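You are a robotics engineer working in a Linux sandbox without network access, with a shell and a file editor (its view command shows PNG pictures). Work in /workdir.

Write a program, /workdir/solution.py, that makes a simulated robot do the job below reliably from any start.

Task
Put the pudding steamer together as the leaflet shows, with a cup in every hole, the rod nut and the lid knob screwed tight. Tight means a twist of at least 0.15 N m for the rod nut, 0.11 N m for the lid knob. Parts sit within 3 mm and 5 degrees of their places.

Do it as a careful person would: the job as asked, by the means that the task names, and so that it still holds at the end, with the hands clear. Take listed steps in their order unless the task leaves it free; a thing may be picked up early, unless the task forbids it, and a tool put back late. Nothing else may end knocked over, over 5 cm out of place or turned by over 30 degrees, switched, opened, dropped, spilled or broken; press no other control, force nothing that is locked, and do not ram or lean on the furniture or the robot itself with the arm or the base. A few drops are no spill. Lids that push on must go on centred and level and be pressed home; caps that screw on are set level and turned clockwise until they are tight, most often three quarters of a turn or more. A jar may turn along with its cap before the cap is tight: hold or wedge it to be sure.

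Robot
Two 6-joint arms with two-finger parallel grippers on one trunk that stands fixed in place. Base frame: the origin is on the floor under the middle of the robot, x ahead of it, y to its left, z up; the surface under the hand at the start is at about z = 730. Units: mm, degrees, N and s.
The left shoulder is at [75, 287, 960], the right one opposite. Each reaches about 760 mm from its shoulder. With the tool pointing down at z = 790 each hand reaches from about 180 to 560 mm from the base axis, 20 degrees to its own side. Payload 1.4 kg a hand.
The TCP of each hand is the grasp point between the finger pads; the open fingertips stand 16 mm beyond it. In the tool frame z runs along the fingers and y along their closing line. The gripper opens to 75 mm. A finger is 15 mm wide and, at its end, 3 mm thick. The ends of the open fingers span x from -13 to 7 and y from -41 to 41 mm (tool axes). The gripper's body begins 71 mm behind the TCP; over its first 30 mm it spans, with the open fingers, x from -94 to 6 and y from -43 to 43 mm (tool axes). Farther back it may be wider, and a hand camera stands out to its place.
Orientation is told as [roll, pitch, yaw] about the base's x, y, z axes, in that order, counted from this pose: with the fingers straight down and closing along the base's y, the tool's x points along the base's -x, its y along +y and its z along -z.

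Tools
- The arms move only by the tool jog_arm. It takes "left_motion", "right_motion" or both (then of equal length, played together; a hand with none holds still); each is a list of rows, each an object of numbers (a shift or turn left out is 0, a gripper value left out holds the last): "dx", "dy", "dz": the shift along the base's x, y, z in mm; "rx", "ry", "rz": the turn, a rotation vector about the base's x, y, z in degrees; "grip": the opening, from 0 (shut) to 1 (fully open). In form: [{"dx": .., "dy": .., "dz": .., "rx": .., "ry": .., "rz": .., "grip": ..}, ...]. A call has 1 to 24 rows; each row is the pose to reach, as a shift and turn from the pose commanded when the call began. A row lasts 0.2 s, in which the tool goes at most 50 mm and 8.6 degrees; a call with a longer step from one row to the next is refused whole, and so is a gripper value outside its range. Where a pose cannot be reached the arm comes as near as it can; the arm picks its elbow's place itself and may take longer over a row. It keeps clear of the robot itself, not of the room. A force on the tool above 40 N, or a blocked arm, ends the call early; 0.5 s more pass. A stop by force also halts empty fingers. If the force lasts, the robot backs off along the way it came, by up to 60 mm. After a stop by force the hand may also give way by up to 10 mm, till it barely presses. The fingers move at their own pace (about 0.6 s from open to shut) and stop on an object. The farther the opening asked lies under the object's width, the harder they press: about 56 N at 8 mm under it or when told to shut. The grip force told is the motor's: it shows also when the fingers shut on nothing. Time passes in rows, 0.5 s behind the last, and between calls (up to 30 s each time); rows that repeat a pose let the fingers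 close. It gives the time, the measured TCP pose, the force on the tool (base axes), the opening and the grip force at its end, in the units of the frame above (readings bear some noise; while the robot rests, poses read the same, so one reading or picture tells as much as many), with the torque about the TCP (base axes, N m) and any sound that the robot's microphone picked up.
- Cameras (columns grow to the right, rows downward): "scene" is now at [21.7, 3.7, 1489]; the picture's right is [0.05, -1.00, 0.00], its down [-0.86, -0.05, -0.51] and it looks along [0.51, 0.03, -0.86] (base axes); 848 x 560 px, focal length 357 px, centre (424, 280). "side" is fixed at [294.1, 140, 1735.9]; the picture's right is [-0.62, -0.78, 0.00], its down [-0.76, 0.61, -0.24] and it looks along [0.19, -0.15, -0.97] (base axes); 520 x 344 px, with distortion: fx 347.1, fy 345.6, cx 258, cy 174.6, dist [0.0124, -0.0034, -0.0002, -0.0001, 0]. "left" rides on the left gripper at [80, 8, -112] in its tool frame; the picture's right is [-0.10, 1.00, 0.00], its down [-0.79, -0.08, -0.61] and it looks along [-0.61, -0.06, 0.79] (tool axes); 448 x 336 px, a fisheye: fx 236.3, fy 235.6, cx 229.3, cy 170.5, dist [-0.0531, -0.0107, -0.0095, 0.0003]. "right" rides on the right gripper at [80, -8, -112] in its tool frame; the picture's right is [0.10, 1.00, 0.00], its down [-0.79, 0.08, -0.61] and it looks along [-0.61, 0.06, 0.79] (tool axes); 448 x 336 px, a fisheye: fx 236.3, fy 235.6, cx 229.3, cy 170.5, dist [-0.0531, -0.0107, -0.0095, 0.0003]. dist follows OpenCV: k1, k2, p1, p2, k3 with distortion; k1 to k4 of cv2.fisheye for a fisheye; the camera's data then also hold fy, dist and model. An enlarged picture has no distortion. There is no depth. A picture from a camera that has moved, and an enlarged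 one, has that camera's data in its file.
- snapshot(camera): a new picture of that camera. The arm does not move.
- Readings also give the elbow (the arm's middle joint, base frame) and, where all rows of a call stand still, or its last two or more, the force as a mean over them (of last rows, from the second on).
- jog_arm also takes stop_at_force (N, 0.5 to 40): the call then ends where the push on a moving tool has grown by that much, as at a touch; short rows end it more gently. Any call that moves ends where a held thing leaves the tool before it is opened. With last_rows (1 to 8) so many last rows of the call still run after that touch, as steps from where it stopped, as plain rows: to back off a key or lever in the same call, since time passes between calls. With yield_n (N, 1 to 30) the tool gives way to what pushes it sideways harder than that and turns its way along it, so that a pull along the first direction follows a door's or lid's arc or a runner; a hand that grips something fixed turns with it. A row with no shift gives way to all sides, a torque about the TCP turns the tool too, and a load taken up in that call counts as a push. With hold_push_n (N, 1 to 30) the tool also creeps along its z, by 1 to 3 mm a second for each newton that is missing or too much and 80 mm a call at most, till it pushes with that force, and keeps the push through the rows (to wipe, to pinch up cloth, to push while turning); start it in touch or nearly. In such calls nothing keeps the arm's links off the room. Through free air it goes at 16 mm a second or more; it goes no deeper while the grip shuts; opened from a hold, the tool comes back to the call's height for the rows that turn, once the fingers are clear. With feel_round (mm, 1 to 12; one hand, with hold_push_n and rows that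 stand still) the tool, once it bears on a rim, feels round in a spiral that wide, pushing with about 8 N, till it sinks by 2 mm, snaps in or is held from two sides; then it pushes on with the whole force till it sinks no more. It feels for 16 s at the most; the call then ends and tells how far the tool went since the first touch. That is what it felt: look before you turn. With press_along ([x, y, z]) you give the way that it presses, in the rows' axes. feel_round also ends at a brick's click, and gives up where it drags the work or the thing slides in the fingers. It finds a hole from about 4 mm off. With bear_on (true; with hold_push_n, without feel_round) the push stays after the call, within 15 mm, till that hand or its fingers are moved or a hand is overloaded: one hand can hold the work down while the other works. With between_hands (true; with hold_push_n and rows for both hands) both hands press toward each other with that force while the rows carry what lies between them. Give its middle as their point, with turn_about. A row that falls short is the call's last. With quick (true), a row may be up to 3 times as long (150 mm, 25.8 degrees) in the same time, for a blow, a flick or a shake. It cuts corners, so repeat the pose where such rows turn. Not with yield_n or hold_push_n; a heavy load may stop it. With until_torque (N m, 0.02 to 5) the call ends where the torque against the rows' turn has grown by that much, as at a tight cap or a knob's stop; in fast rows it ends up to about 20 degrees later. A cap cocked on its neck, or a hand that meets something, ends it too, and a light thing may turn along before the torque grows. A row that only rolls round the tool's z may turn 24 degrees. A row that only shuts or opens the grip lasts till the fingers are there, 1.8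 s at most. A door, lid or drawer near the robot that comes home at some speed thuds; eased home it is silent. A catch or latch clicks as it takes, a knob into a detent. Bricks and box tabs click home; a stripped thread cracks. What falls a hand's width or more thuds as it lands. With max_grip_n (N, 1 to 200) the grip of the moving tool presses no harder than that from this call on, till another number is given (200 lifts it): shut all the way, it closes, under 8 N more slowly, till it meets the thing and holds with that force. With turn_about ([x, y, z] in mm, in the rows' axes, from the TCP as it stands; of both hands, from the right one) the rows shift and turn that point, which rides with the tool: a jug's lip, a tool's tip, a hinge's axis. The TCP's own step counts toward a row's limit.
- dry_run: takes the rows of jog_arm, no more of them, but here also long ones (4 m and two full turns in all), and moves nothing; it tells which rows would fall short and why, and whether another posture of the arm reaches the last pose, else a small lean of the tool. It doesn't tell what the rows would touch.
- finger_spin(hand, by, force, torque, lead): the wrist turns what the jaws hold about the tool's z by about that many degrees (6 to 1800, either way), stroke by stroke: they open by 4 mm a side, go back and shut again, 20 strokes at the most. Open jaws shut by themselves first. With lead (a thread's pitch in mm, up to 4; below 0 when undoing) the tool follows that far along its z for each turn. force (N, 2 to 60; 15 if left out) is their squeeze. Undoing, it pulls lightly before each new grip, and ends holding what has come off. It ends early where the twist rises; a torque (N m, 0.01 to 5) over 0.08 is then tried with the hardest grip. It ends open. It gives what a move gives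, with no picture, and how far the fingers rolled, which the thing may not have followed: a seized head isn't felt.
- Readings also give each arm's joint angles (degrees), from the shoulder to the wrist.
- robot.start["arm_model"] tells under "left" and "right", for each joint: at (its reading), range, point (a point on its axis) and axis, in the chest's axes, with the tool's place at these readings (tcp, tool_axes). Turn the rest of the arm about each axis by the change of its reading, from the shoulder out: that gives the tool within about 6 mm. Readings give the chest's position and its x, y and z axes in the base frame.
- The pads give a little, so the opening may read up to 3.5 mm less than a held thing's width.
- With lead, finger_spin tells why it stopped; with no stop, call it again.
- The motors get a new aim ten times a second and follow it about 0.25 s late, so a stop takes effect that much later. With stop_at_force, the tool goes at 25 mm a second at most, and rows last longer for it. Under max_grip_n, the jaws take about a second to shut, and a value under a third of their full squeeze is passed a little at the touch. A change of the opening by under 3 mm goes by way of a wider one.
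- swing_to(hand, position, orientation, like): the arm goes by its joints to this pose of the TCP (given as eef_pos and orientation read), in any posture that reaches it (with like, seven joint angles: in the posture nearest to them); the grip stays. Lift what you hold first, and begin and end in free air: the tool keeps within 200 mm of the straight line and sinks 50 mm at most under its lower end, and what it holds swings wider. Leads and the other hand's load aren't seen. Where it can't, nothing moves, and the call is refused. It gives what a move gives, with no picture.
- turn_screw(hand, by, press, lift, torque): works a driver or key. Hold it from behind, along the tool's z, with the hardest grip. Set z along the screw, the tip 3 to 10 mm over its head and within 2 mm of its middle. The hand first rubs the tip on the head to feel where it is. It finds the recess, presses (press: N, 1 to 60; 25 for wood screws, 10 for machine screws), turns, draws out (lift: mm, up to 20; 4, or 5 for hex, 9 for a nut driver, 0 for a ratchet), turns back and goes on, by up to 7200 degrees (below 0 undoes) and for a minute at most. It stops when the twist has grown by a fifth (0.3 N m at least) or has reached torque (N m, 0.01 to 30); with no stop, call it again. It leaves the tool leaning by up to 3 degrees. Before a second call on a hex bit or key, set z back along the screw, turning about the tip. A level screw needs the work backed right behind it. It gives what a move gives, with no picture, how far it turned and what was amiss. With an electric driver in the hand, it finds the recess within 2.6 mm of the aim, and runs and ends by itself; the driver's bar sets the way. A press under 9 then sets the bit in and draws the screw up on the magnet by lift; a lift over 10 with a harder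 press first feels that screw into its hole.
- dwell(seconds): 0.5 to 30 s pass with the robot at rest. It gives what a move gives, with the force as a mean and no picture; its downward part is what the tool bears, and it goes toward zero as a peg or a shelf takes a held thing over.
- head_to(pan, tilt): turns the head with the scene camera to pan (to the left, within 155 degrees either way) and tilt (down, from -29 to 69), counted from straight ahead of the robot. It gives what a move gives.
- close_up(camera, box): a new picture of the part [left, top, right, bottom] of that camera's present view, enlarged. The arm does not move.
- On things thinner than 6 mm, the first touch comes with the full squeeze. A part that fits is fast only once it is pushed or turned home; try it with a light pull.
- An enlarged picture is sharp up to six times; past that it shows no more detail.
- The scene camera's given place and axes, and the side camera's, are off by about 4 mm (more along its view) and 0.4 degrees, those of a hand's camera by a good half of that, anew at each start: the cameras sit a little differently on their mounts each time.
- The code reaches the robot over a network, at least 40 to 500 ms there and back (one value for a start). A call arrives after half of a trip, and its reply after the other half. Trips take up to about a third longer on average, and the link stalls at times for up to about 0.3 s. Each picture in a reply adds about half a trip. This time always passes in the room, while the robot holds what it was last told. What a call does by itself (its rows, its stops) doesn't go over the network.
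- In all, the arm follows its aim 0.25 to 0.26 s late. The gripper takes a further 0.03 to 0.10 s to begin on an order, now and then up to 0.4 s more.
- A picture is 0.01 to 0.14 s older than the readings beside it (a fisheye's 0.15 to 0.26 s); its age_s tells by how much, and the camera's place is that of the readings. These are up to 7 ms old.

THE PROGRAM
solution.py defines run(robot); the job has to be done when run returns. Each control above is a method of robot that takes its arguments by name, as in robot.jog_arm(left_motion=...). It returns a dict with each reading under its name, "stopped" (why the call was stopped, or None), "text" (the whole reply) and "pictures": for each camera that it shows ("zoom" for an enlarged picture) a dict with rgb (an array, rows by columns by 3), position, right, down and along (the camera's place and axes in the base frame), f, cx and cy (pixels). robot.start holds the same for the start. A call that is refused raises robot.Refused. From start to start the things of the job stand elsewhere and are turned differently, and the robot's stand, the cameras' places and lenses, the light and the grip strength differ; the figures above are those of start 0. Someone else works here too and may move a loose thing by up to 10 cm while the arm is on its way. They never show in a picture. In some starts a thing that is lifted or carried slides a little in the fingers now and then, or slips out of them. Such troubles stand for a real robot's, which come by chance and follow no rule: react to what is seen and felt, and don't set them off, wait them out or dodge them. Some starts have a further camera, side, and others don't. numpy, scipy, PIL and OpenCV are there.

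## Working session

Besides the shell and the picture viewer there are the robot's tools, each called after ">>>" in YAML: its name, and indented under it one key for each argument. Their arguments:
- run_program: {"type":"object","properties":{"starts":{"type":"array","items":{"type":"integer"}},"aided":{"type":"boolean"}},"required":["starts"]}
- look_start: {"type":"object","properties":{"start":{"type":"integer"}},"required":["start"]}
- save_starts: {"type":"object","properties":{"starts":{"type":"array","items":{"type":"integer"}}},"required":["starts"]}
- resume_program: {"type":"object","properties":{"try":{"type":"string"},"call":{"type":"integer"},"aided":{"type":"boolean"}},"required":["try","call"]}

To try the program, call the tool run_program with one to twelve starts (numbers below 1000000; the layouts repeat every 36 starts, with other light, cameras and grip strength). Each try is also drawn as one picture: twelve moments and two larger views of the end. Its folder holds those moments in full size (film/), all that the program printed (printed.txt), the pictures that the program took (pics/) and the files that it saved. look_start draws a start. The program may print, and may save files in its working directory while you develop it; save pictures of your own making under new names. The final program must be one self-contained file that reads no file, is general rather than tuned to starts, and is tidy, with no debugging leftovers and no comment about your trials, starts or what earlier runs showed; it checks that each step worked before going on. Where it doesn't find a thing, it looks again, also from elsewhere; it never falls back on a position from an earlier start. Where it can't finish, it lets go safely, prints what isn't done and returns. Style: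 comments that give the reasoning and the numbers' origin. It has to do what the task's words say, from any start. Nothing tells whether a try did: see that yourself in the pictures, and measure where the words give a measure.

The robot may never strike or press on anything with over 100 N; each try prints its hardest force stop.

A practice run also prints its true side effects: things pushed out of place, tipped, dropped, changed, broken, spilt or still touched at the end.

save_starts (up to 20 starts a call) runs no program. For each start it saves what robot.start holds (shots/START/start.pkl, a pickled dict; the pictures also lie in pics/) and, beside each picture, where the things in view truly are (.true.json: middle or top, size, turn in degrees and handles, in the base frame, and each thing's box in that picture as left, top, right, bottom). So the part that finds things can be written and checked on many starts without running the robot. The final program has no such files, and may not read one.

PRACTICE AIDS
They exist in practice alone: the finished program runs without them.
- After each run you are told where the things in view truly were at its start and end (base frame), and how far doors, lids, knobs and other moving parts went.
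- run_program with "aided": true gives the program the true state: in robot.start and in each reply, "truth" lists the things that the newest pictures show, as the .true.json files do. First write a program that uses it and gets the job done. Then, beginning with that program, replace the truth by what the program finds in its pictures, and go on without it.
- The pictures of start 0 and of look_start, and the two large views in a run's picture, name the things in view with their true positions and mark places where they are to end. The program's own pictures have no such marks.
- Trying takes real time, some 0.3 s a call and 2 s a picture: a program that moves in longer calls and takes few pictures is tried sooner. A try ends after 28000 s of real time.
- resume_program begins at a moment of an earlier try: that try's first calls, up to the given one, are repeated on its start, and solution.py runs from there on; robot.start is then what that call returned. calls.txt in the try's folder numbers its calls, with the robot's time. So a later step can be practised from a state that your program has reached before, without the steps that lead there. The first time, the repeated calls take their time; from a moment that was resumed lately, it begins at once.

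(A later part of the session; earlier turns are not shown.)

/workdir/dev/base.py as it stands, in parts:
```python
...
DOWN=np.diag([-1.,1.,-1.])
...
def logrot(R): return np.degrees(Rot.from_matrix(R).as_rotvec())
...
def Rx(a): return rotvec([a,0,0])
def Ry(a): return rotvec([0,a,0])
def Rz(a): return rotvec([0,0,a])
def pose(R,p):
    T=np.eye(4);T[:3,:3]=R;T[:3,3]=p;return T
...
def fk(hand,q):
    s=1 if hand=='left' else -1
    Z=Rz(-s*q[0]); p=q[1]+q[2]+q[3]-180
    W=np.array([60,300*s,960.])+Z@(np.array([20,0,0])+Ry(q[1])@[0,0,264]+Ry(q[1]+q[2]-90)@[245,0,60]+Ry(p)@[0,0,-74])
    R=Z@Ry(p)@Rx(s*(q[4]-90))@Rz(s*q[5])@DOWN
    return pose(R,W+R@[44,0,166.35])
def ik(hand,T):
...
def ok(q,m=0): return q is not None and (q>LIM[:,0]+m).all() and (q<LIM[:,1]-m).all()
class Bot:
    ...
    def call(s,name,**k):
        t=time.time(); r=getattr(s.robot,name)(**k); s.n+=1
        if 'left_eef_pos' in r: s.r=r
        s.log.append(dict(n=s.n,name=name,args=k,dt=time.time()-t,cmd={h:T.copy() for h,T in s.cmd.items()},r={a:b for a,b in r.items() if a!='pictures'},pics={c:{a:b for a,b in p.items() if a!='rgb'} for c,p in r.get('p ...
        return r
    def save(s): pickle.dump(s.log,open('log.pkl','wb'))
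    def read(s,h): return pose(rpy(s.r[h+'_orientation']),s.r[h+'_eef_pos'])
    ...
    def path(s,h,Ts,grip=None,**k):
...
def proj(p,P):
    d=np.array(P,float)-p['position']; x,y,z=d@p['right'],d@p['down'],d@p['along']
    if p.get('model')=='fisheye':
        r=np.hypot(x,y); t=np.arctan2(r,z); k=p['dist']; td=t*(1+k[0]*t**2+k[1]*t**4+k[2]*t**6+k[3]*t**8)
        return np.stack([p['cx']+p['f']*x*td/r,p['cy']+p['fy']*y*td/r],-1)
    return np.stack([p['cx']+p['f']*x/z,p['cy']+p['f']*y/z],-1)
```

>>> run_program:
  starts: [0]
  aided: true

```text
start 0: the program ran to its end; ended at 63 s after 63 calls; force stops 0; side effects: none; picture: runs/003_start0/film.png
truly, at the start (base frame, mm): steamer pan middle [621.0, -61.0, 765.0], turned 178.0 degrees; footed tier middle [423.0, -10.0, 788.0], turned -90.0 degrees; spacer tube middle [430.0, -191.0, 762.0], turned -92.0 degrees; flat tier middle [562.0, -254.0, 750.0], turned -173.0 degrees; pudding cup middle [372.0, 271.0, 758.0], turned -7.0 degrees; pudding cup middle [349.0, 188.0, 758.0], turned 81.0 degrees; pudding cup middle [382.0, 101.0, 758.0], turned 90.0 degrees; pudding cup middle [463.0, 263.0, 758.0], turned 90.0 degrees; pudding cup middle [463.0, 182.0, 758.0], turned 90.0 degrees; pudding cup middle [463.0, 101.0, 758.0], turned 90.0 degrees; domed lid middle [603.0, 194.0, 791.0], turned -103.0 degrees; rod nut middle [319.0, -340.0, 739.0], turned 82.0 degrees; lid knob middle [676.0, -188.0, 756.0], turned -136.0 degrees; steamer board middle [515.0, -20.0, 741.0], turned -90.0 degrees; folded maroon t-shirt middle [535.0, -473.0, 761.0], turned -89.0 degrees; folded grey t-shirt middle [543.0, -468.0, 740.0], turned -91.0 degrees
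truly, at the end (base frame, mm): steamer pan middle [621.0, -61.0, 765.0], turned 178.0 degrees; footed tier middle [423.0, -10.0, 788.0], turned -90.0 degrees; spacer tube middle [430.0, -191.0, 762.0], turned -92.0 degrees; flat tier middle [562.0, -254.0, 750.0], turned -173.0 degrees; pudding cup middle [372.0, 271.0, 758.0], turned -7.0 degrees; pudding cup middle [349.0, 188.0, 758.0], turned 81.0 degrees; pudding cup middle [382.0, 101.0, 758.0], turned 90.0 degrees; pudding cup middle [463.0, 263.0, 758.0], turned 90.0 degrees; pudding cup middle [463.0, 182.0, 758.0], turned 90.0 degrees; pudding cup middle [463.0, 101.0, 758.0], turned 90.0 degrees; domed lid middle [603.0, 194.0, 791.0], turned -103.0 degrees; rod nut middle [319.0, -340.0, 739.0], turned 82.0 degrees; lid knob middle [676.0, -188.0, 756.0], turned -136.0 degrees; steamer board middle [515.0, -20.0, 741.0], turned -90.0 degrees; folded maroon t-shirt middle [535.0, -473.0, 761.0], turned -89.0 degrees; folded grey t-shirt middle [543.0, -468.0, 740.0], turned -91.0 degrees
 -0.2  -0.  ] [-0.2, 0.0, -0.5] 49.4
2 1 [-1.6  0.1 -2.7  0.1  0.4 -0.1] [-0.    0.18  0.32 -0.2  -0.2  -0.  ] [-0.6, 0.2, 0.4] 50.5
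2 1 [-2.1  0.6 -3.   0.1  0.5 -0. ] [ 0.1   0.24  0.45 -0.29 -0.2   0.1 ] [-0.8, 1.0, -0.4] 51.5
2 1 [-1.8  0.  -4.   0.1  0.5 -0.1] [-0.    0.3   0.48 -0.39 -0.2  -0.  ] [-0.2, 0.2, -0.6] 52.5
2 1 [ 0.8  0.2 -2.3  0.2  0.1 -0.1] [-0.1   0.37  0.02 -0.28 -0.2  -0.  ] [2.5, 0.9, -0.3] 53.5
2 -1 [ 0.3  0.7 -1.5  0.1  0.2 -0. ] [-0.    0.3  -0.12 -0.09 -0.2  -0.  ] [0.8, -0.6, 0.4] 54.5
2 -1 [ 0.4  0.4 -0.7  0.1  0.2 -0.1] [-0.    0.24 -0.25  0.11 -0.2  -0.  ] [1.4, 0.4, 0.1] 55.5
2 -1 [-0.5  1.5 -0.1  0.1  0.2  0.1] [ 0.1   0.18 -0.18  0.2  -0.2   0.1 ] [2.5, 0.8, 0.4] 56.5
2 -1 [ 0.   0.4  0.3  0.1  0.2 -0.1] [-0.    0.11 -0.21  0.3  -0.2  -0.  ] [1.1, 0.4, 0.1] 57.5
2 -1 [-0.5  0.8  0.6  0.1  0.2 -0. ] [ 0.1   0.05 -0.24  0.29 -0.2   0.1 ] [0.7, -0.8, 0.3] 58.5
2 -1 [-1.1  0.6  0.5  0.1  0.3 -0. ] [-0.   -0.02 -0.07  0.29 -0.2  -0.  ] [1.7, -0.4, 0.5] 59.6
2 -1 [-0.6  1.1  0.5  0.1  0.2 -0. ] [ 0.1   0.01 -0.09  0.28 -0.2   0.1 ] [-0.9, -0.4, 0.2] 60.6
2 -1 [-0.8  0.4  0.5  0.1  0.1 -0. ] [-0.   -0.16  0.08  0.18 -0.2  -0.  ] [0.2, -0.1, -0.4] 61.6
2 2 [-1.1  0.8 -1.1  0.1  0.2 -0. ] [ 0.1  -0.02  0.23 -0.11 -0.2   0.1 ] [-0.6, 0.0, -0.7] 62.6
[('jog_arm', 1.26), ('jog_arm', 1.0), ('head_to', 0.78), ('snapshot', 0.75), ('close_up', 0.92), ('close_up', 0.98), ('close_up', 1.23), ('close_up', 1.12), ('close_up', 1.41), ('close_up', 0.77), ('close_up', 0.78), ('close_up', 0.79), ('jog_arm', 1.05), ('jog_arm', 0.99), ('snapshot', 0.67), ('close_up', 0.61), ('close_up', 0.6), ('close_up', 0.56), ('jog_arm', 0.44), ('jog_arm', 0.38), ('jog_arm', 0.6), ('jog_arm', 0.41), ('jog_arm', 0.64), ('jog_arm', 0.61), ('jog_arm', 0.42), ('jog_arm', 0.75), ('jog_arm', 0.4), ('jog_arm', 0.4), ('jog_arm', 0.39), ('jog_arm', 0.58), ('jog_arm', 0.67), ('jog_arm', 0.39), ('jog_arm', 0.4), ('jog_arm',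 0.39), ('jog_arm', 0.42), ('jog_arm', 0.88), ('jog_arm', 0.48), ('jog_arm', 0.38), ('jog_arm', 0.38), ('jog_arm', 0.43), ('jog_arm', 0.62), ('jog_arm', 0.39), ('jog_arm', 0.39), ('jog_arm', 0.37), ('jog_arm', 0.38), ('jog_arm', 0.62), ('jog_arm', 0.39), ('jog_arm', 0.39), ('jog_arm', 0.38), ('jog_arm', 0.42), ('jog_arm', 0.63), ('jog_arm', 0.48), ('jog_arm', 0.37), ('jog_arm', 0.38), ('jog_arm', 0.37), ('jog_arm', 0.65), ('jog_arm', 0.38), ('jog_arm', 0.52), ('jog_arm', 0.39), ('jog_arm', 0.39), ('jog_arm', 0.64), ('jog_arm', 0.36), ('jog_arm', 0.38)]
```

```bash
cd /workdir; head -c 7000 runs/003_start0/printed.txt; ls runs/003_start0 runs/003_start0/pics | tr '\n' ' '; cat > dev/mont.py <<'EOF'
import sys
from PIL import Image, ImageDraw
def mont(files,cols,scale=1.0,out='/tmp/m.png',crop=None):
    ims=[Image.open(f).convert('RGB') for f in files]
    if crop: ims=[i.crop(crop) for i in ims]
    w=int(max(i.width for i in ims)*scale);h=int(max(i.height for i in ims)*scale)
    W=Image.new('RGB',(cols*w,-(-len(ims)//cols)*h))
    for k,(i,f) in enumerate(zip(ims,files)):
        i=i.resize((int(i.width*scale),int(i.height*scale)),Image.LANCZOS); ImageDraw.Draw(i).text((3,3),f.split('/')[-1][:-4],fill=(255,255,0))
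        W.paste(i,((k%cols)*w,(k//cols)*h))
    W.save(out)
if __name__=='__main__': mont(sys.argv[3:],int(sys.argv[1]),float(sys.argv[2]))
EOF
python3 - <<'EOF'
import sys; sys.path.insert(0,'/workdir/dev')
from mont import mont
mont([f'/workdir/runs/003_start0/pics/{i:03d}_zoom.png' for i in range(5,13)],4,1.0,crop=(184,0,664,560))
mont([f'/workdir/runs/003_start0/pics/{i}.png' for i in ('015_right','016_zoom','017_zoom','018_zoom')],2,1.0,out='/tmp/m2.png')
EOF
```

```text
/workdir/runs/003_start0
left [-1.7 -0.8 -1.9  0.5  0.6  0.4] [ 0.38 -0.18  0.73 -0.25  0.7   0.78]
right [ 0.4 -1.6 -1.7 -0.4  0.2 -0.3] [-0.02  0.22  0.23 -0.45  0.5   0.28]
5 steamer pan 6.06 times; it has an f, cx and cy of its own
6 footed tier 6.06 times; it has an f, cx and cy of its own
7 spacer tube 6.06 times; it has an f, cx and cy of its own
8 flat tier 6.06 times; it has an f, cx and cy of its own
9 pudding cup 6.06 times; it has an f, cx and cy of its own
10 domed lid 6.06 times; it has an f, cx and cy of its own
11 rod nut 6.06 times; it has an f, cx and cy of its own
12 lid knob 6.06 times; it has an f, cx and cy of its own
[ 2.2 -0.2  2.3  0.2 -0.1  0. ] [-0.2   0.18 -0.77  0.49 -0.2  -0.2 ]
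15 {'position': array([ 342. , -208.8,  974.4]), 'right': array([-0.1,  1. ,  0. ]), 'down': array([0.79, 0.08, 0.61]), 'along': array([ 0.61,  0.06, -0.79]), 'f': 236.3, 'cx': 229.3, 'cy': 170.5, 'fy': 235.6, 'dist': array([-0.05, -0.01, -0.01,  0.  ]), 'model': 'fisheye', 'age_s': 0.175}
16 1.47 times; it has an f, cx and cy of its own {'position': array([ 342. , -208.8,  974.4]), 'right': array([-0.1,  1. ,  0. ]), 'down': array([0.79, 0.08, 0.61]), 'along': array([ 0.61,  0.06, -0.79]), 'f': 347.1, 'cx': 203.7, 'cy': 354.0, 'age_s': 0.169, 'rgb': (448, 448, 3)}
17 3.59 times; it has an f, cx and cy of its own {'position': array([ 342. , -208.8,  974.4]), 'right': array([-0.1,  1. ,  0. ]), 'down': array([0.79, 0.08, 0.61]), 'along': array([ 0.61,  0.06, -0.79]), 'f': 848.8, 'cx': 191.5, 'cy': 467.8, 'age_s': 0.197, 'rgb': (448, 448, 3)}
18 5.64 times; it has an f, cx and cy of its own {'position': array([ 342. , -208.8,  974.4]), 'right': array([-0.1,  1. ,  0. ]), 'down': array([0.79, 0.08, 0.61]), 'along': array([ 0.61,  0.06, -0.79]), 'f': 1333.4, 'cx': 176.1, 'cy': 595.2, 'age_s': 0.181, 'rgb': (448, 448, 3)}
0 1 [ 1.  -0.4  2.5  0.2 -0.1  0. ] [-0.17 -0.13 -0.42  0.45 -0.2  -0.27] [-0.7, -0.5, 0.6] 17.9
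0 1 [-0.2 -0.4  1.2  0.2  0.2 -0. ] [-0.14 -0.05 -0.26  0.31 -0.2  -0.24] [0.9, -0.1, -1.2] 18.9
0 1 [-1.  -0.4  1.2  0.2  0.1 -0. ] [-0.1  -0.26  0.09  0.17 -0.2  -0.1 ] [0.0, -0.1, -0.9] 19.9
0 1 [-0.2 -0.4  1.2  0.2 -0.  -0. ] [-0.07 -0.18  0.05  0.13 -0.2  -0.17] [-0.9, -1.0, -0.4] 20.9
0 1 [ 0.   0.1  1.4  0.2 -0.1  0. ] [-0.04 -0.3   0.1  -0.01 -0.2  -0.04] [-1.9, 0.1, 0.3] 21.9
0 1 [ 0.3  0.2  1.3  0.2 -0.2  0. ] [-0.01 -0.21  0.06 -0.05 -0.2  -0.01] [-0.9, -0.5, -0.7] 22.9
0 -1 [ 1.3  0.7  1.7  0.3 -0.2  0.1] [-0.04 -0.1  -0.3   0.09 -0.2  -0.04] [0.5, -0.3, -0.4] 23.9
0 -1 [ 2.1  0.   1.4  0.2 -0.1  0. ] [-0.17  0.12 -0.65  0.23 -0.2  -0.17] [0.3, 0.1, 0.1] 24.9
0 -1 [ 0.7 -0.6 -0.4  0.1  0.3 -0. ] [-0.2   0.44 -0.51  0.37 -0.2  -0.1 ] [-0.7, -0.5, 0.0] 25.9
0 -1 [-1.2 -0.4 -1.7 -0.   0.7 -0. ] [-0.14  0.45 -0.26  0.41 -0.2  -0.14] [0.5, -0.5, 0.0] 27.0
0 -1 [-1.7 -0.5 -1.6 -0.   0.8 -0. ] [-0.07  0.47 -0.22  0.45 -0.2  -0.17] [-0.5, 0.3, -0.9] 28.0
0 -1 [-1.4 -0.5 -0.9 -0.   0.6  0.1] [-0.1   0.38 -0.27  0.49 -0.2  -0.2 ] [1.6, -0.1, -0.1] 29.0
0 -1 [-1.7 -1.1 -1.6 -0.   0.7  0.1] [-0.14  0.39 -0.12  0.42 -0.2  -0.24] [0.4, -1.1, -0.2] 30.0
0 -1 [-1.9 -0.5 -1.5 -0.   0.7  0.1] [-0.07  0.3  -0.06  0.36 -0.2  -0.17] [1.3, -0.2, 0.2] 31.0
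0 2 [-1.9 -0.4 -0.2  0.1  0.4 -0. ] [-0.1  -0.02  0.23  0.19 -0.2  -0.1 ] [-0.2, 0.6, -0.2] 32.1
1 1 [-1.8 -0.4  0.   0.1  0.4 -0. ] [-0.14 -0.07  0.32  0.15 -0.2  -0.14] [-1.8, 0.2, -0.8] 33.1
1 1 [ 0.2  0.6  1.6  0.2 -0.1  0.1] [ 0.03 -0.23 -0.09  0.12 -0.2  -0.07] [2.1, 1.4, -0.3] 34.2
1 1 [-0.1 -0.7  1.3  0.2  0.   0.1] [-0.2  -0.18 -0.    0.09 -0.2  -0.2 ] [0.1, 0.5, -0.6] 35.2
1 1 [-0.3 -0.7  1.2  0.2  0.   0.1] [-0.14 -0.24  0.09  0.05 -0.2  -0.24] [-0.9, -0.1, -0.1] 36.3
1 1 [-0.3 -0.8  1.4  0.2  0.   0.1] [-0.17 -0.29  0.18  0.01 -0.2  -0.27] [-0.3, -0.2, -0.8] 37.3
1 1 [-0.7 -0.9  1.4  0.2  0.   0.1] [-0.2  -0.35  0.27 -0.02 -0.2  -0.2 ] [-0.3, -0.2, 0.4] 38.3
1 -1 [ 0.3 -0.2  1.5  0.2 -0.1  0. ] [-0.07 -0.19 -0.02  0.11 -0.2  -0.17] [-1.4, 0.1, 0.4] 39.3
1 -1 [ 0.5  0.9  1.5  0.2 -0.1  0. ] [ 0.06 -0.14 -0.11  0.05 -0.2   0.06] [0.0, 0.6, 0.4] 40.3
1 -1 [ 0.8  1.1  1.6  0.3 -0.2 -0.1] [-0.   -0.18 -0.2   0.09 -0.2   0.1 ] [0.9, 0.4, 0.1] 41.3
1 -1 [ 0.6  1.4  1.5  0.2 -0.1 -0.1] [ 0.03 -0.03 -0.29  0.12 -0.2   0.13] [0.4, 0.2, 0.4] 42.4
1 -1 [ 0.7  1.8  1.1  0.2 -0.1 -0.1] [ 0.06  0.03 -0.28  0.15 -0.2   0.16] [0.5, 0.6, 0.1] 43.4
1 -1 [ 0.2  1.6  1.   0.2 -0.  -0.1] [ 0.1   0.08 -0.27  0.19 -0.2   0.3 ] [0.3, 0.3, 0.2] 44.4
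1 -1 [ 0.4  1.6  0.9  0.2 -0.  -0.1] [ 0.13  0.13 -0.35  0.22 -0.2   0.23] [0.0, 0.2, -1.0] 45.4
1 -1 [-1.1  1.5 -0.2  0.1  0.3 -0.1] [ 0.16  0.08 -0.04  0.26 -0.2   0.26] [-0.1, 0.6, 0.9] 46.4
1 2 [-1.7  0.2 -0.2  0.1  0.4 -0.1] [-0.    0.08  0.03  0.19 -0.2   0.1 ] [0.2, -0.5, -0.5] 47.4
2 1 [-1.6  0.2 -1.1  0.1  0.3 -0. ] [-0.    0.15  0.16 -0.01 -0.2  -0.  ] [-0.9, -0.2, 0.0] 48.4
2 1 [-1.6  0.1 -2.   0.1  0.4 -0.1] [-0.    0.21  0.29 -0.2  -0.2  -0.  ] [-0.2, 0.0, -0.5] 49.4
2 1 [-1.6  0.1 -2.7  0.1  0.4 -0.1] [-0.    0.18  0.32 -0.2  -0.2  -0.  ] [-0.6, 0.2, 0.4] 50.5
2 1 [-2.1  0.6 -3.   0.1  0.5 -0. ] [ 0.1   0.24  0.45 -0.29 -0.2   0.1 ] [-0.8, 1.0, -0.4] 51.5
2 1 [-1.8  0.  -4.   0.1  0.5 -0.1] [-0.    0.3   0.48 -0.39 -0.2  -0.  ] [-0.2, 0.2, -0.6] 52.5
2 1 [ 0.8  0.2 -2.3  0.2  0.1 -0.1] [-0.1   0.37  0.02 -0.28 -0.2  -0.  ] [2.5, 0.9, -0.3] 53.5
2 -1 [ 0.3  0.7 -1.5  0.1  0.2 -0. ] [-0.    0.3  -0.12 -0.09 -0.2  -0.  ] [0.8, -0.6, 0.4] 54.5
2 -1 [ 0.4  0.4 -0.7  0.1  0.2 -0.1] [-0.    0.24 -0.25  0.11 -0.2  -0.  ] [1.4, 0.4, 0.1] 55.5
2 -1 [-0.5  1.5 -0.1  0.1  0.2  0.1] [ 0.1   0.18 -0.18  0.2  -0.2   0.1 ] [2.5, 0.8, 0.4] 56.5
2 -1 [ 0.   0.4  0.3  0.1  0.2 -0.1] [-0.    0.11 -0.21  0.3  -0.2  -0.  ] [1.1, 0.4, 0.1] 57.5
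2 -1 [-0.5  0.8  0.6  0.1  0.2 -0. ] [ 0.1   0.05 -0.24  0.29 -0.2   0.1 ] [0.7, -0.8, 0.3] 58.5
2 -1 [-1.1  0.6  0.5  0.1  0.3 -0. ] [-0.   -0.02 -0.07  0.29 -0.2  -0.  ] [1.7, -0.4, 0.5] 59.6
2 -1 [-0.6  1.1  0.5  0.1  0.2 -0. ] [ 0.1   0.01 -0.09  0.28 -0.2   0.1 ] [-0.9, -0.4, 0.2] 60.6
2 -1 [-0.8  0.4  0.5  0.1  0.1 -0. ] [-0.   -0.16  0.08  0.18 -0.2  -0.  ] [0.2, -0.1, -0.4] 61.6
2 2 [-1.1  0.8 -1.1  0.1  0.2 -0. ] [ 0.1  -0.02  0.23 -0.11 -0.2   0.1 ] [-0.6, 0.0, -0.7] 62.6
[('jog_arm', 1.26), ('jog_arm', 1.0), ('head_to', 0.78), ('snapshot', 0.75), ('close_up', 0.92), ('close_up', 0.98), ('close_up', 1.23), ('close_up', 1.12), ('close_up', 1.41), ('close_up', 0.77), ('close_up', 0.78), ('close_up', 0.79), ('jog_arm', 1.05), ('jog_arm', 0.99), ('snapshot', 0.67), ('close_up', 0.61), ('close_up', 0.6), ('close_up', 0.56), ('jog_arm', 0.44), ('jog_arm', 0.38), ('jog_arm', 0.6), ('jog_arm', 0.41), ('jog_arm', 0.64), ('jog_arm', 0.61), ('jog_arm', 0.42), ('jog_arm', 0.75), ('jog_arm', 0.4), ('jog_arm', 0.4), ('jog_arm', 0.39), ('jog_arm', 0.58), ('jog_arm', 0.67), ('jog_arm', 0.39), ('jog_arm', 0.4), ('jog_arm', 0.39), ('jog_arm', 0.42), ('jog_arm', 0.88), ('jog_arm', 0.48), ('jog_arm', 0.38), ('jog_arm', 0.38), ('jog_arm', 0.43), ('jog_arm', 0.62)runs/003_start0: calls.txt film film.png log.pkl pics printed.txt solution.py  runs/003_start0/pics: 000_left.json 000_left.png 000_right.json 000_right.png 000_scene.json 000_scene.png 000_side.json 000_side.png 005_scene.json 005_scene.png 006_zoom.json 006_zoom.png 007_zoom.json 007_zoom.png 008_zoom.json 008_zoom.png 009_zoom.json 009_zoom.png 010_zoom.json 010_zoom.png 011_zoom.json 011_zoom.png 012_zoom.json 012_zoom.png 013_zoom.json 013_zoom.png 017_right.json 017_right.png 018_zoom.json 018_zoom.png 019_zoom.json 019_zoom.png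 020_zoom.json 020_zoom.png Traceback (most recent call last):
  File "<stdin>", line 3, in <module>
  File "/workdir/dev/mont.py", line 4, in mont
    ims=[Image.open(f).convert('RGB') for f in files]
         ~~~~~~~~~~^^^
    fp = builtins.open(filename, "rb")
FileNotFoundError: [Errno 2] No such file or directory: '/workdir/runs/003_start0/pics/005_zoom.png'
```

View /tmp/m.png

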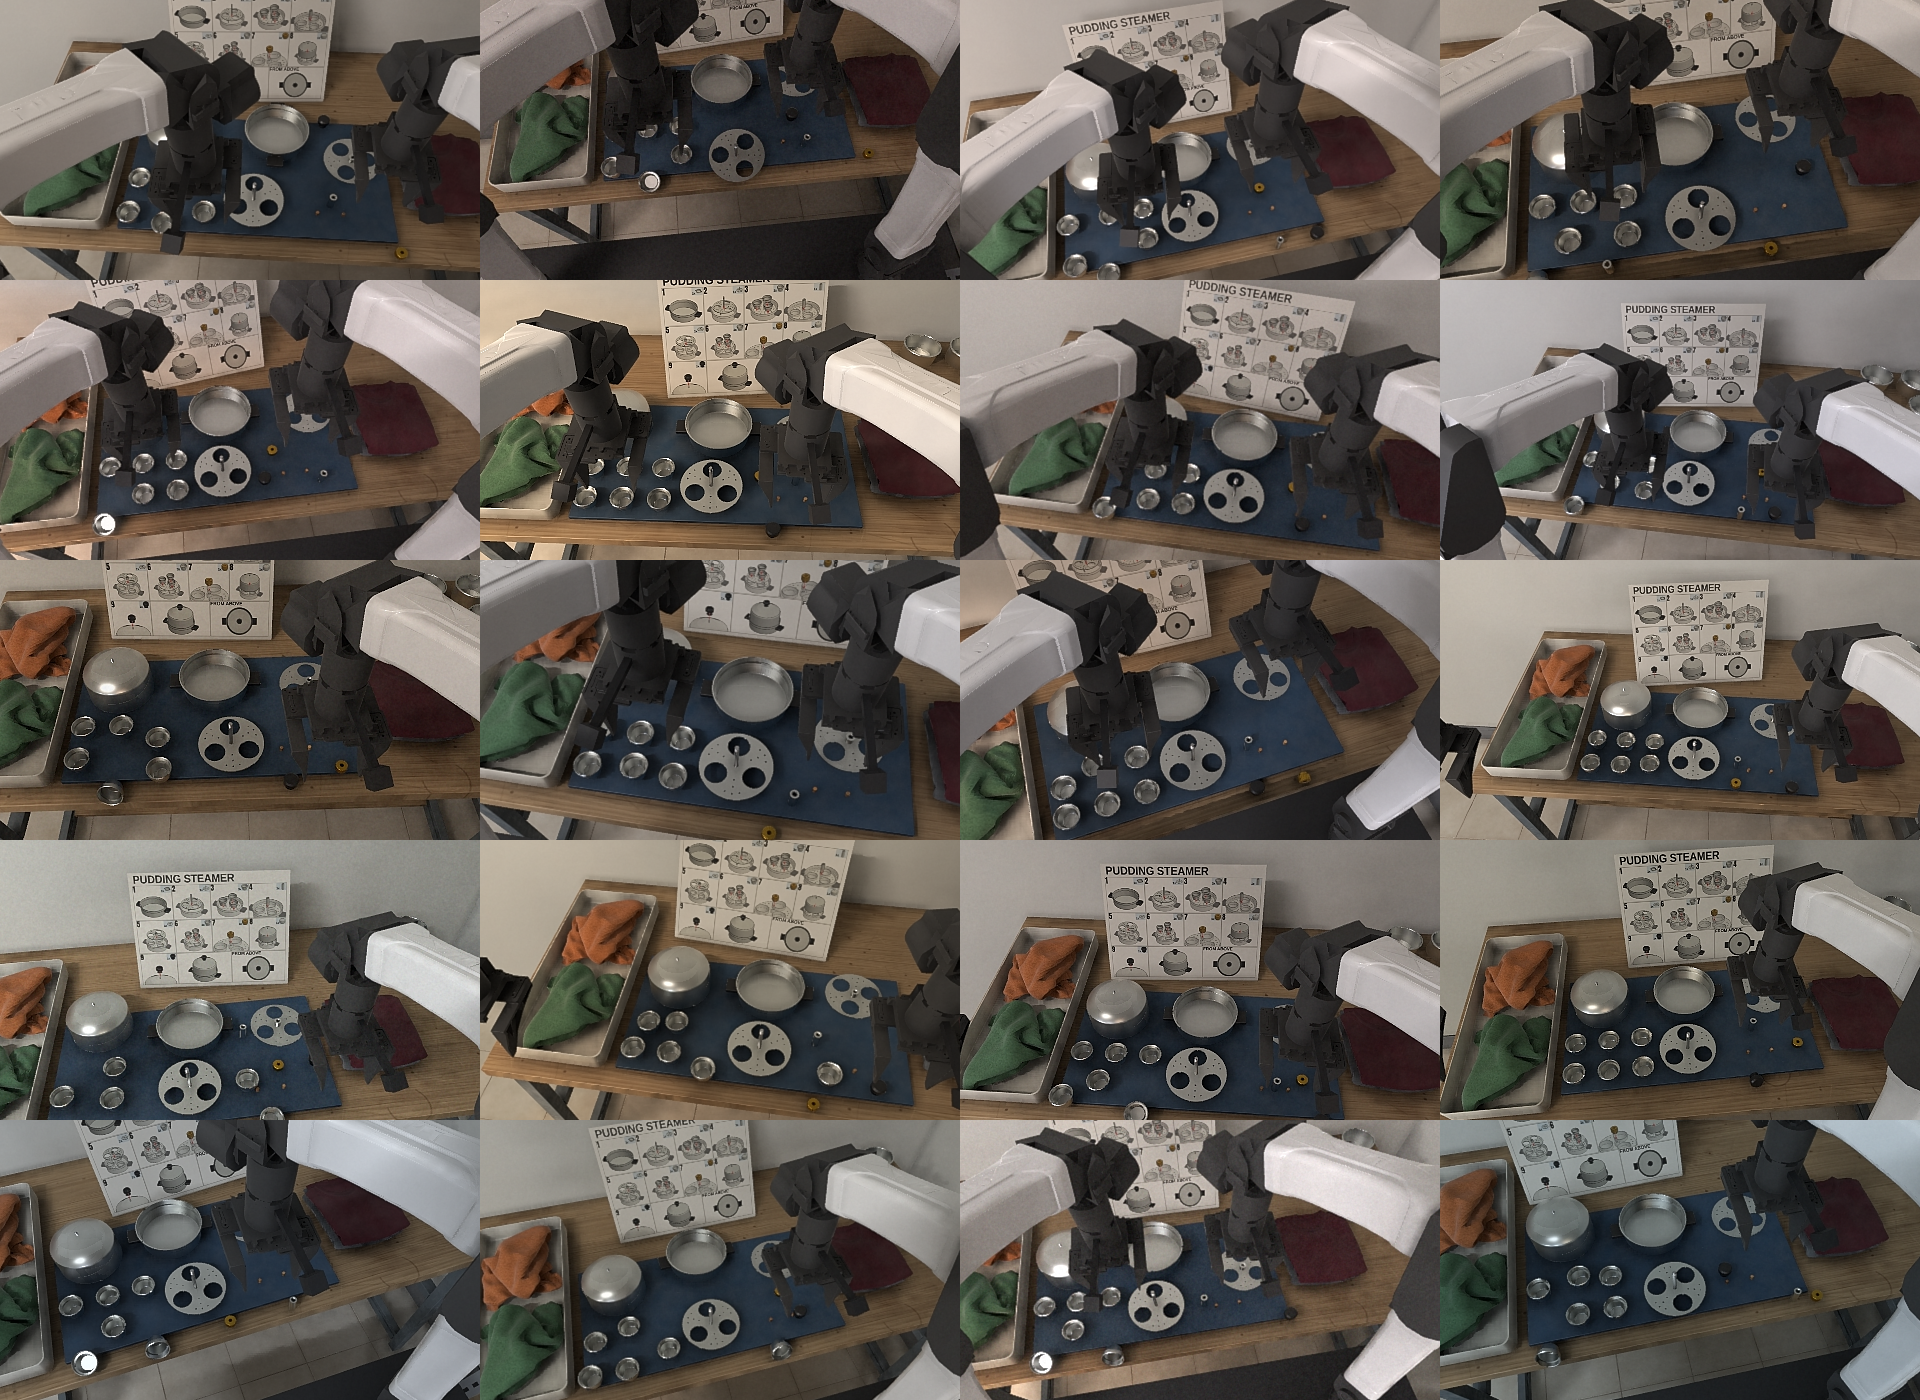

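View /tmp/m2.png

```text
The path /tmp/m2.png does not exist. Please provide a valid path.
```

```bash
cd /workdir; head -20 runs/003_start0/calls.txt | tr '\n' ';'; python3 - <<'EOF'
import sys; sys.path.insert(0,'/workdir/dev')
from mont import mont
mont([f'/workdir/runs/003_start0/pics/{i:03d}_zoom.png' for i in range(6,14)],4,1.0,crop=(184,60,664,500))
mont([f'/workdir/runs/003_start0/pics/{i}.png' for i in ('017_right','018_zoom','019_zoom','020_zoom')],4,1.0,out='/tmp/m2.png')
EOF
```

```text
1 2.9 s jog_arm;2 5.1 s jog_arm;3 6.5 s head_to;4 6.8 s snapshot;5 7.2 s close_up;6 7.7 s close_up;7 8.2 s close_up;8 8.7 s close_up;9 9.1 s close_up;10 9.6 s close_up;11 10.1 s close_up;12 10.6 s close_up;13 13.2 s jog_arm;14 15.0 s jog_arm;15 15.3 s snapshot;16 15.8 s close_up;17 16.2 s close_up;18 16.7 s close_up;19 17.9 s jog_arm;20 18.9 s jog_arm;
```

View /tmp/m.png

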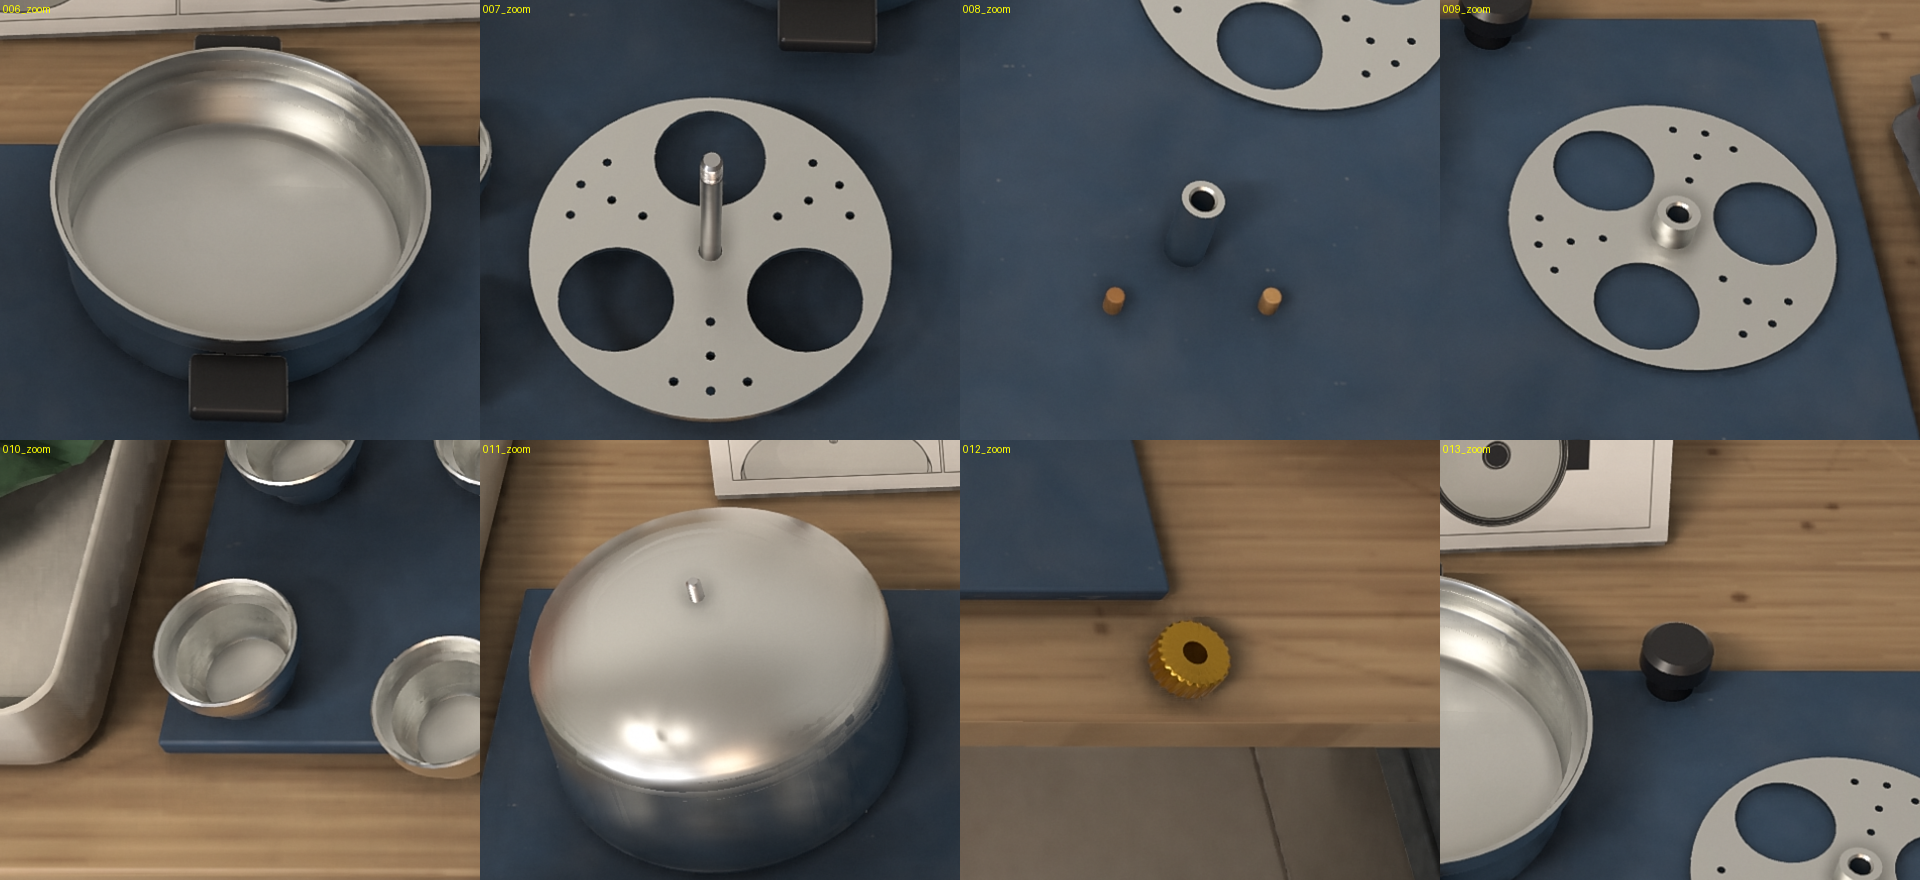

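View /tmp/m2.png

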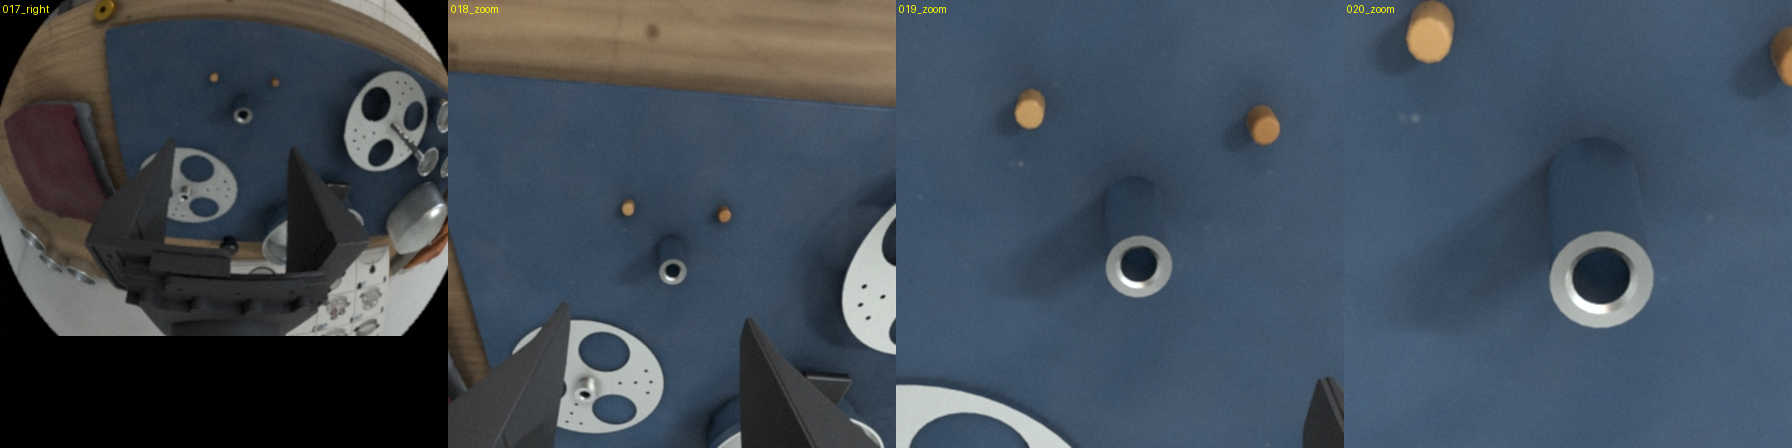

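```bash
cd /workdir; cat >> dev/base.py <<'EOF'
def jpath(h,q0,q1,step=40,astep=7.5):
    n=1
    while True:
        Ts=[fk(h,q0+(q1-q0)*i/n) for i in range(n+1)]
        if all(np.linalg.norm(a[:3,3]-b[:3,3])<step and np.linalg.norm(logrot(a[:3,:3]@b[:3,:3].T))<astep for a,b in zip(Ts,Ts[1:])): return Ts[1:]
        n+=1
def goto(b,h,T):
    q=ik(h,T); assert ok(q),q
    return b.path(h,jpath(h,ik(h,b.cmd[h]),q))
def tool(yaw,tilt=0,roll=0): return Rz(yaw)@Ry(-tilt)@Rx(roll)@DOWN
def keep(b,r,name):
    from PIL import Image
    for c,p in r['pictures'].items():
        pickle.dump(dict(p,read={h:b.read(h) for h in ('left','right')},q={h:b.q(h) for h in ('left','right')},width={h:b.r[h+'_width'] for h in ('left','right')},truth=r.get('truth')),open(name+'.pkl','wb'))
        Image.fromarray(p['rgb']).save(name+'.png')
        return p
EOF
cat > solution.py <<'EOF'
import sys,os; sys.path.insert(0,'/workdir/dev')
from base import *
def run(robot):
    b=Bot(robot)
    rng=np.random.default_rng(1)
    park={h:pose(DOWN,[230,s*430,1000]) for h,s in (('left',1),('right',-1))}
    for h in park: goto(b,h,park[h])
    b.call('head_to',pan=0,tilt=55)
    r=b.call('snapshot',camera='scene'); p=keep(b,r,'scene'); truth=r['truth']
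    for i,(x,y) in enumerate([(x,y) for x in (400,620) for y in (230,-20,-270)]):
        u,v=proj(p,[x,y,750]); keep(b,b.call('close_up',camera='scene',box=[int(u-70),int(v-46),int(u+70),int(v+46)]),f'tile{i}')
    for t in truth:
        if t['name'] in ('footed tier','flat tier','steamer pan','domed lid'):
            u,v=proj(p,t['centre']); keep(b,b.call('close_up',camera='scene',box=[int(u-70),int(v-46),int(u+70),int(v+46)]),'z_'+t['name'].split()[0])
    for h,s in (('left',1),('right',-1)):
        n=0; last=None
        while n<36:
            P=np.array([rng.uniform(300,620),s*rng.uniform(-60,260),rng.uniform(890,960)])
            psi=np.degrees(np.arctan2(P[1]-300*s,P[0]-60))
            T=pose(Rz(psi)@Ry(-rng.uniform(-5,35))@Rx(rng.uniform(-10,10))@Rz(rng.uniform(-100,100) if n%2 else rng.uniform(-30,30))@DOWN,P)
            q=ik(h,T)
            if not ok(q,4): continue
            path=jpath(h,ik(h,b.cmd[h]),q)
            if min(t[2,3] for t in path)<880: continue
            b.path(h,path); r=b.call('snapshot',camera=h); p=keep(b,r,f'{h}{n:02d}')
            print(h,n,q,b.q(h)-q,b.r[h+'_force'])
            u,v=proj(p,[t for t in truth if t['name']=='footed tier'][0]['centre'])
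            if 70<u<378 and 70<v<266:
                keep(b,b.call('close_up',camera=h,box=[int(u-70),int(v-70),int(u+70),int(v+70)]),f'{h}{n:02d}z')
            n+=1
        goto(b,h,park[h])
    b.save()
EOF
```

```text
(no output)
```

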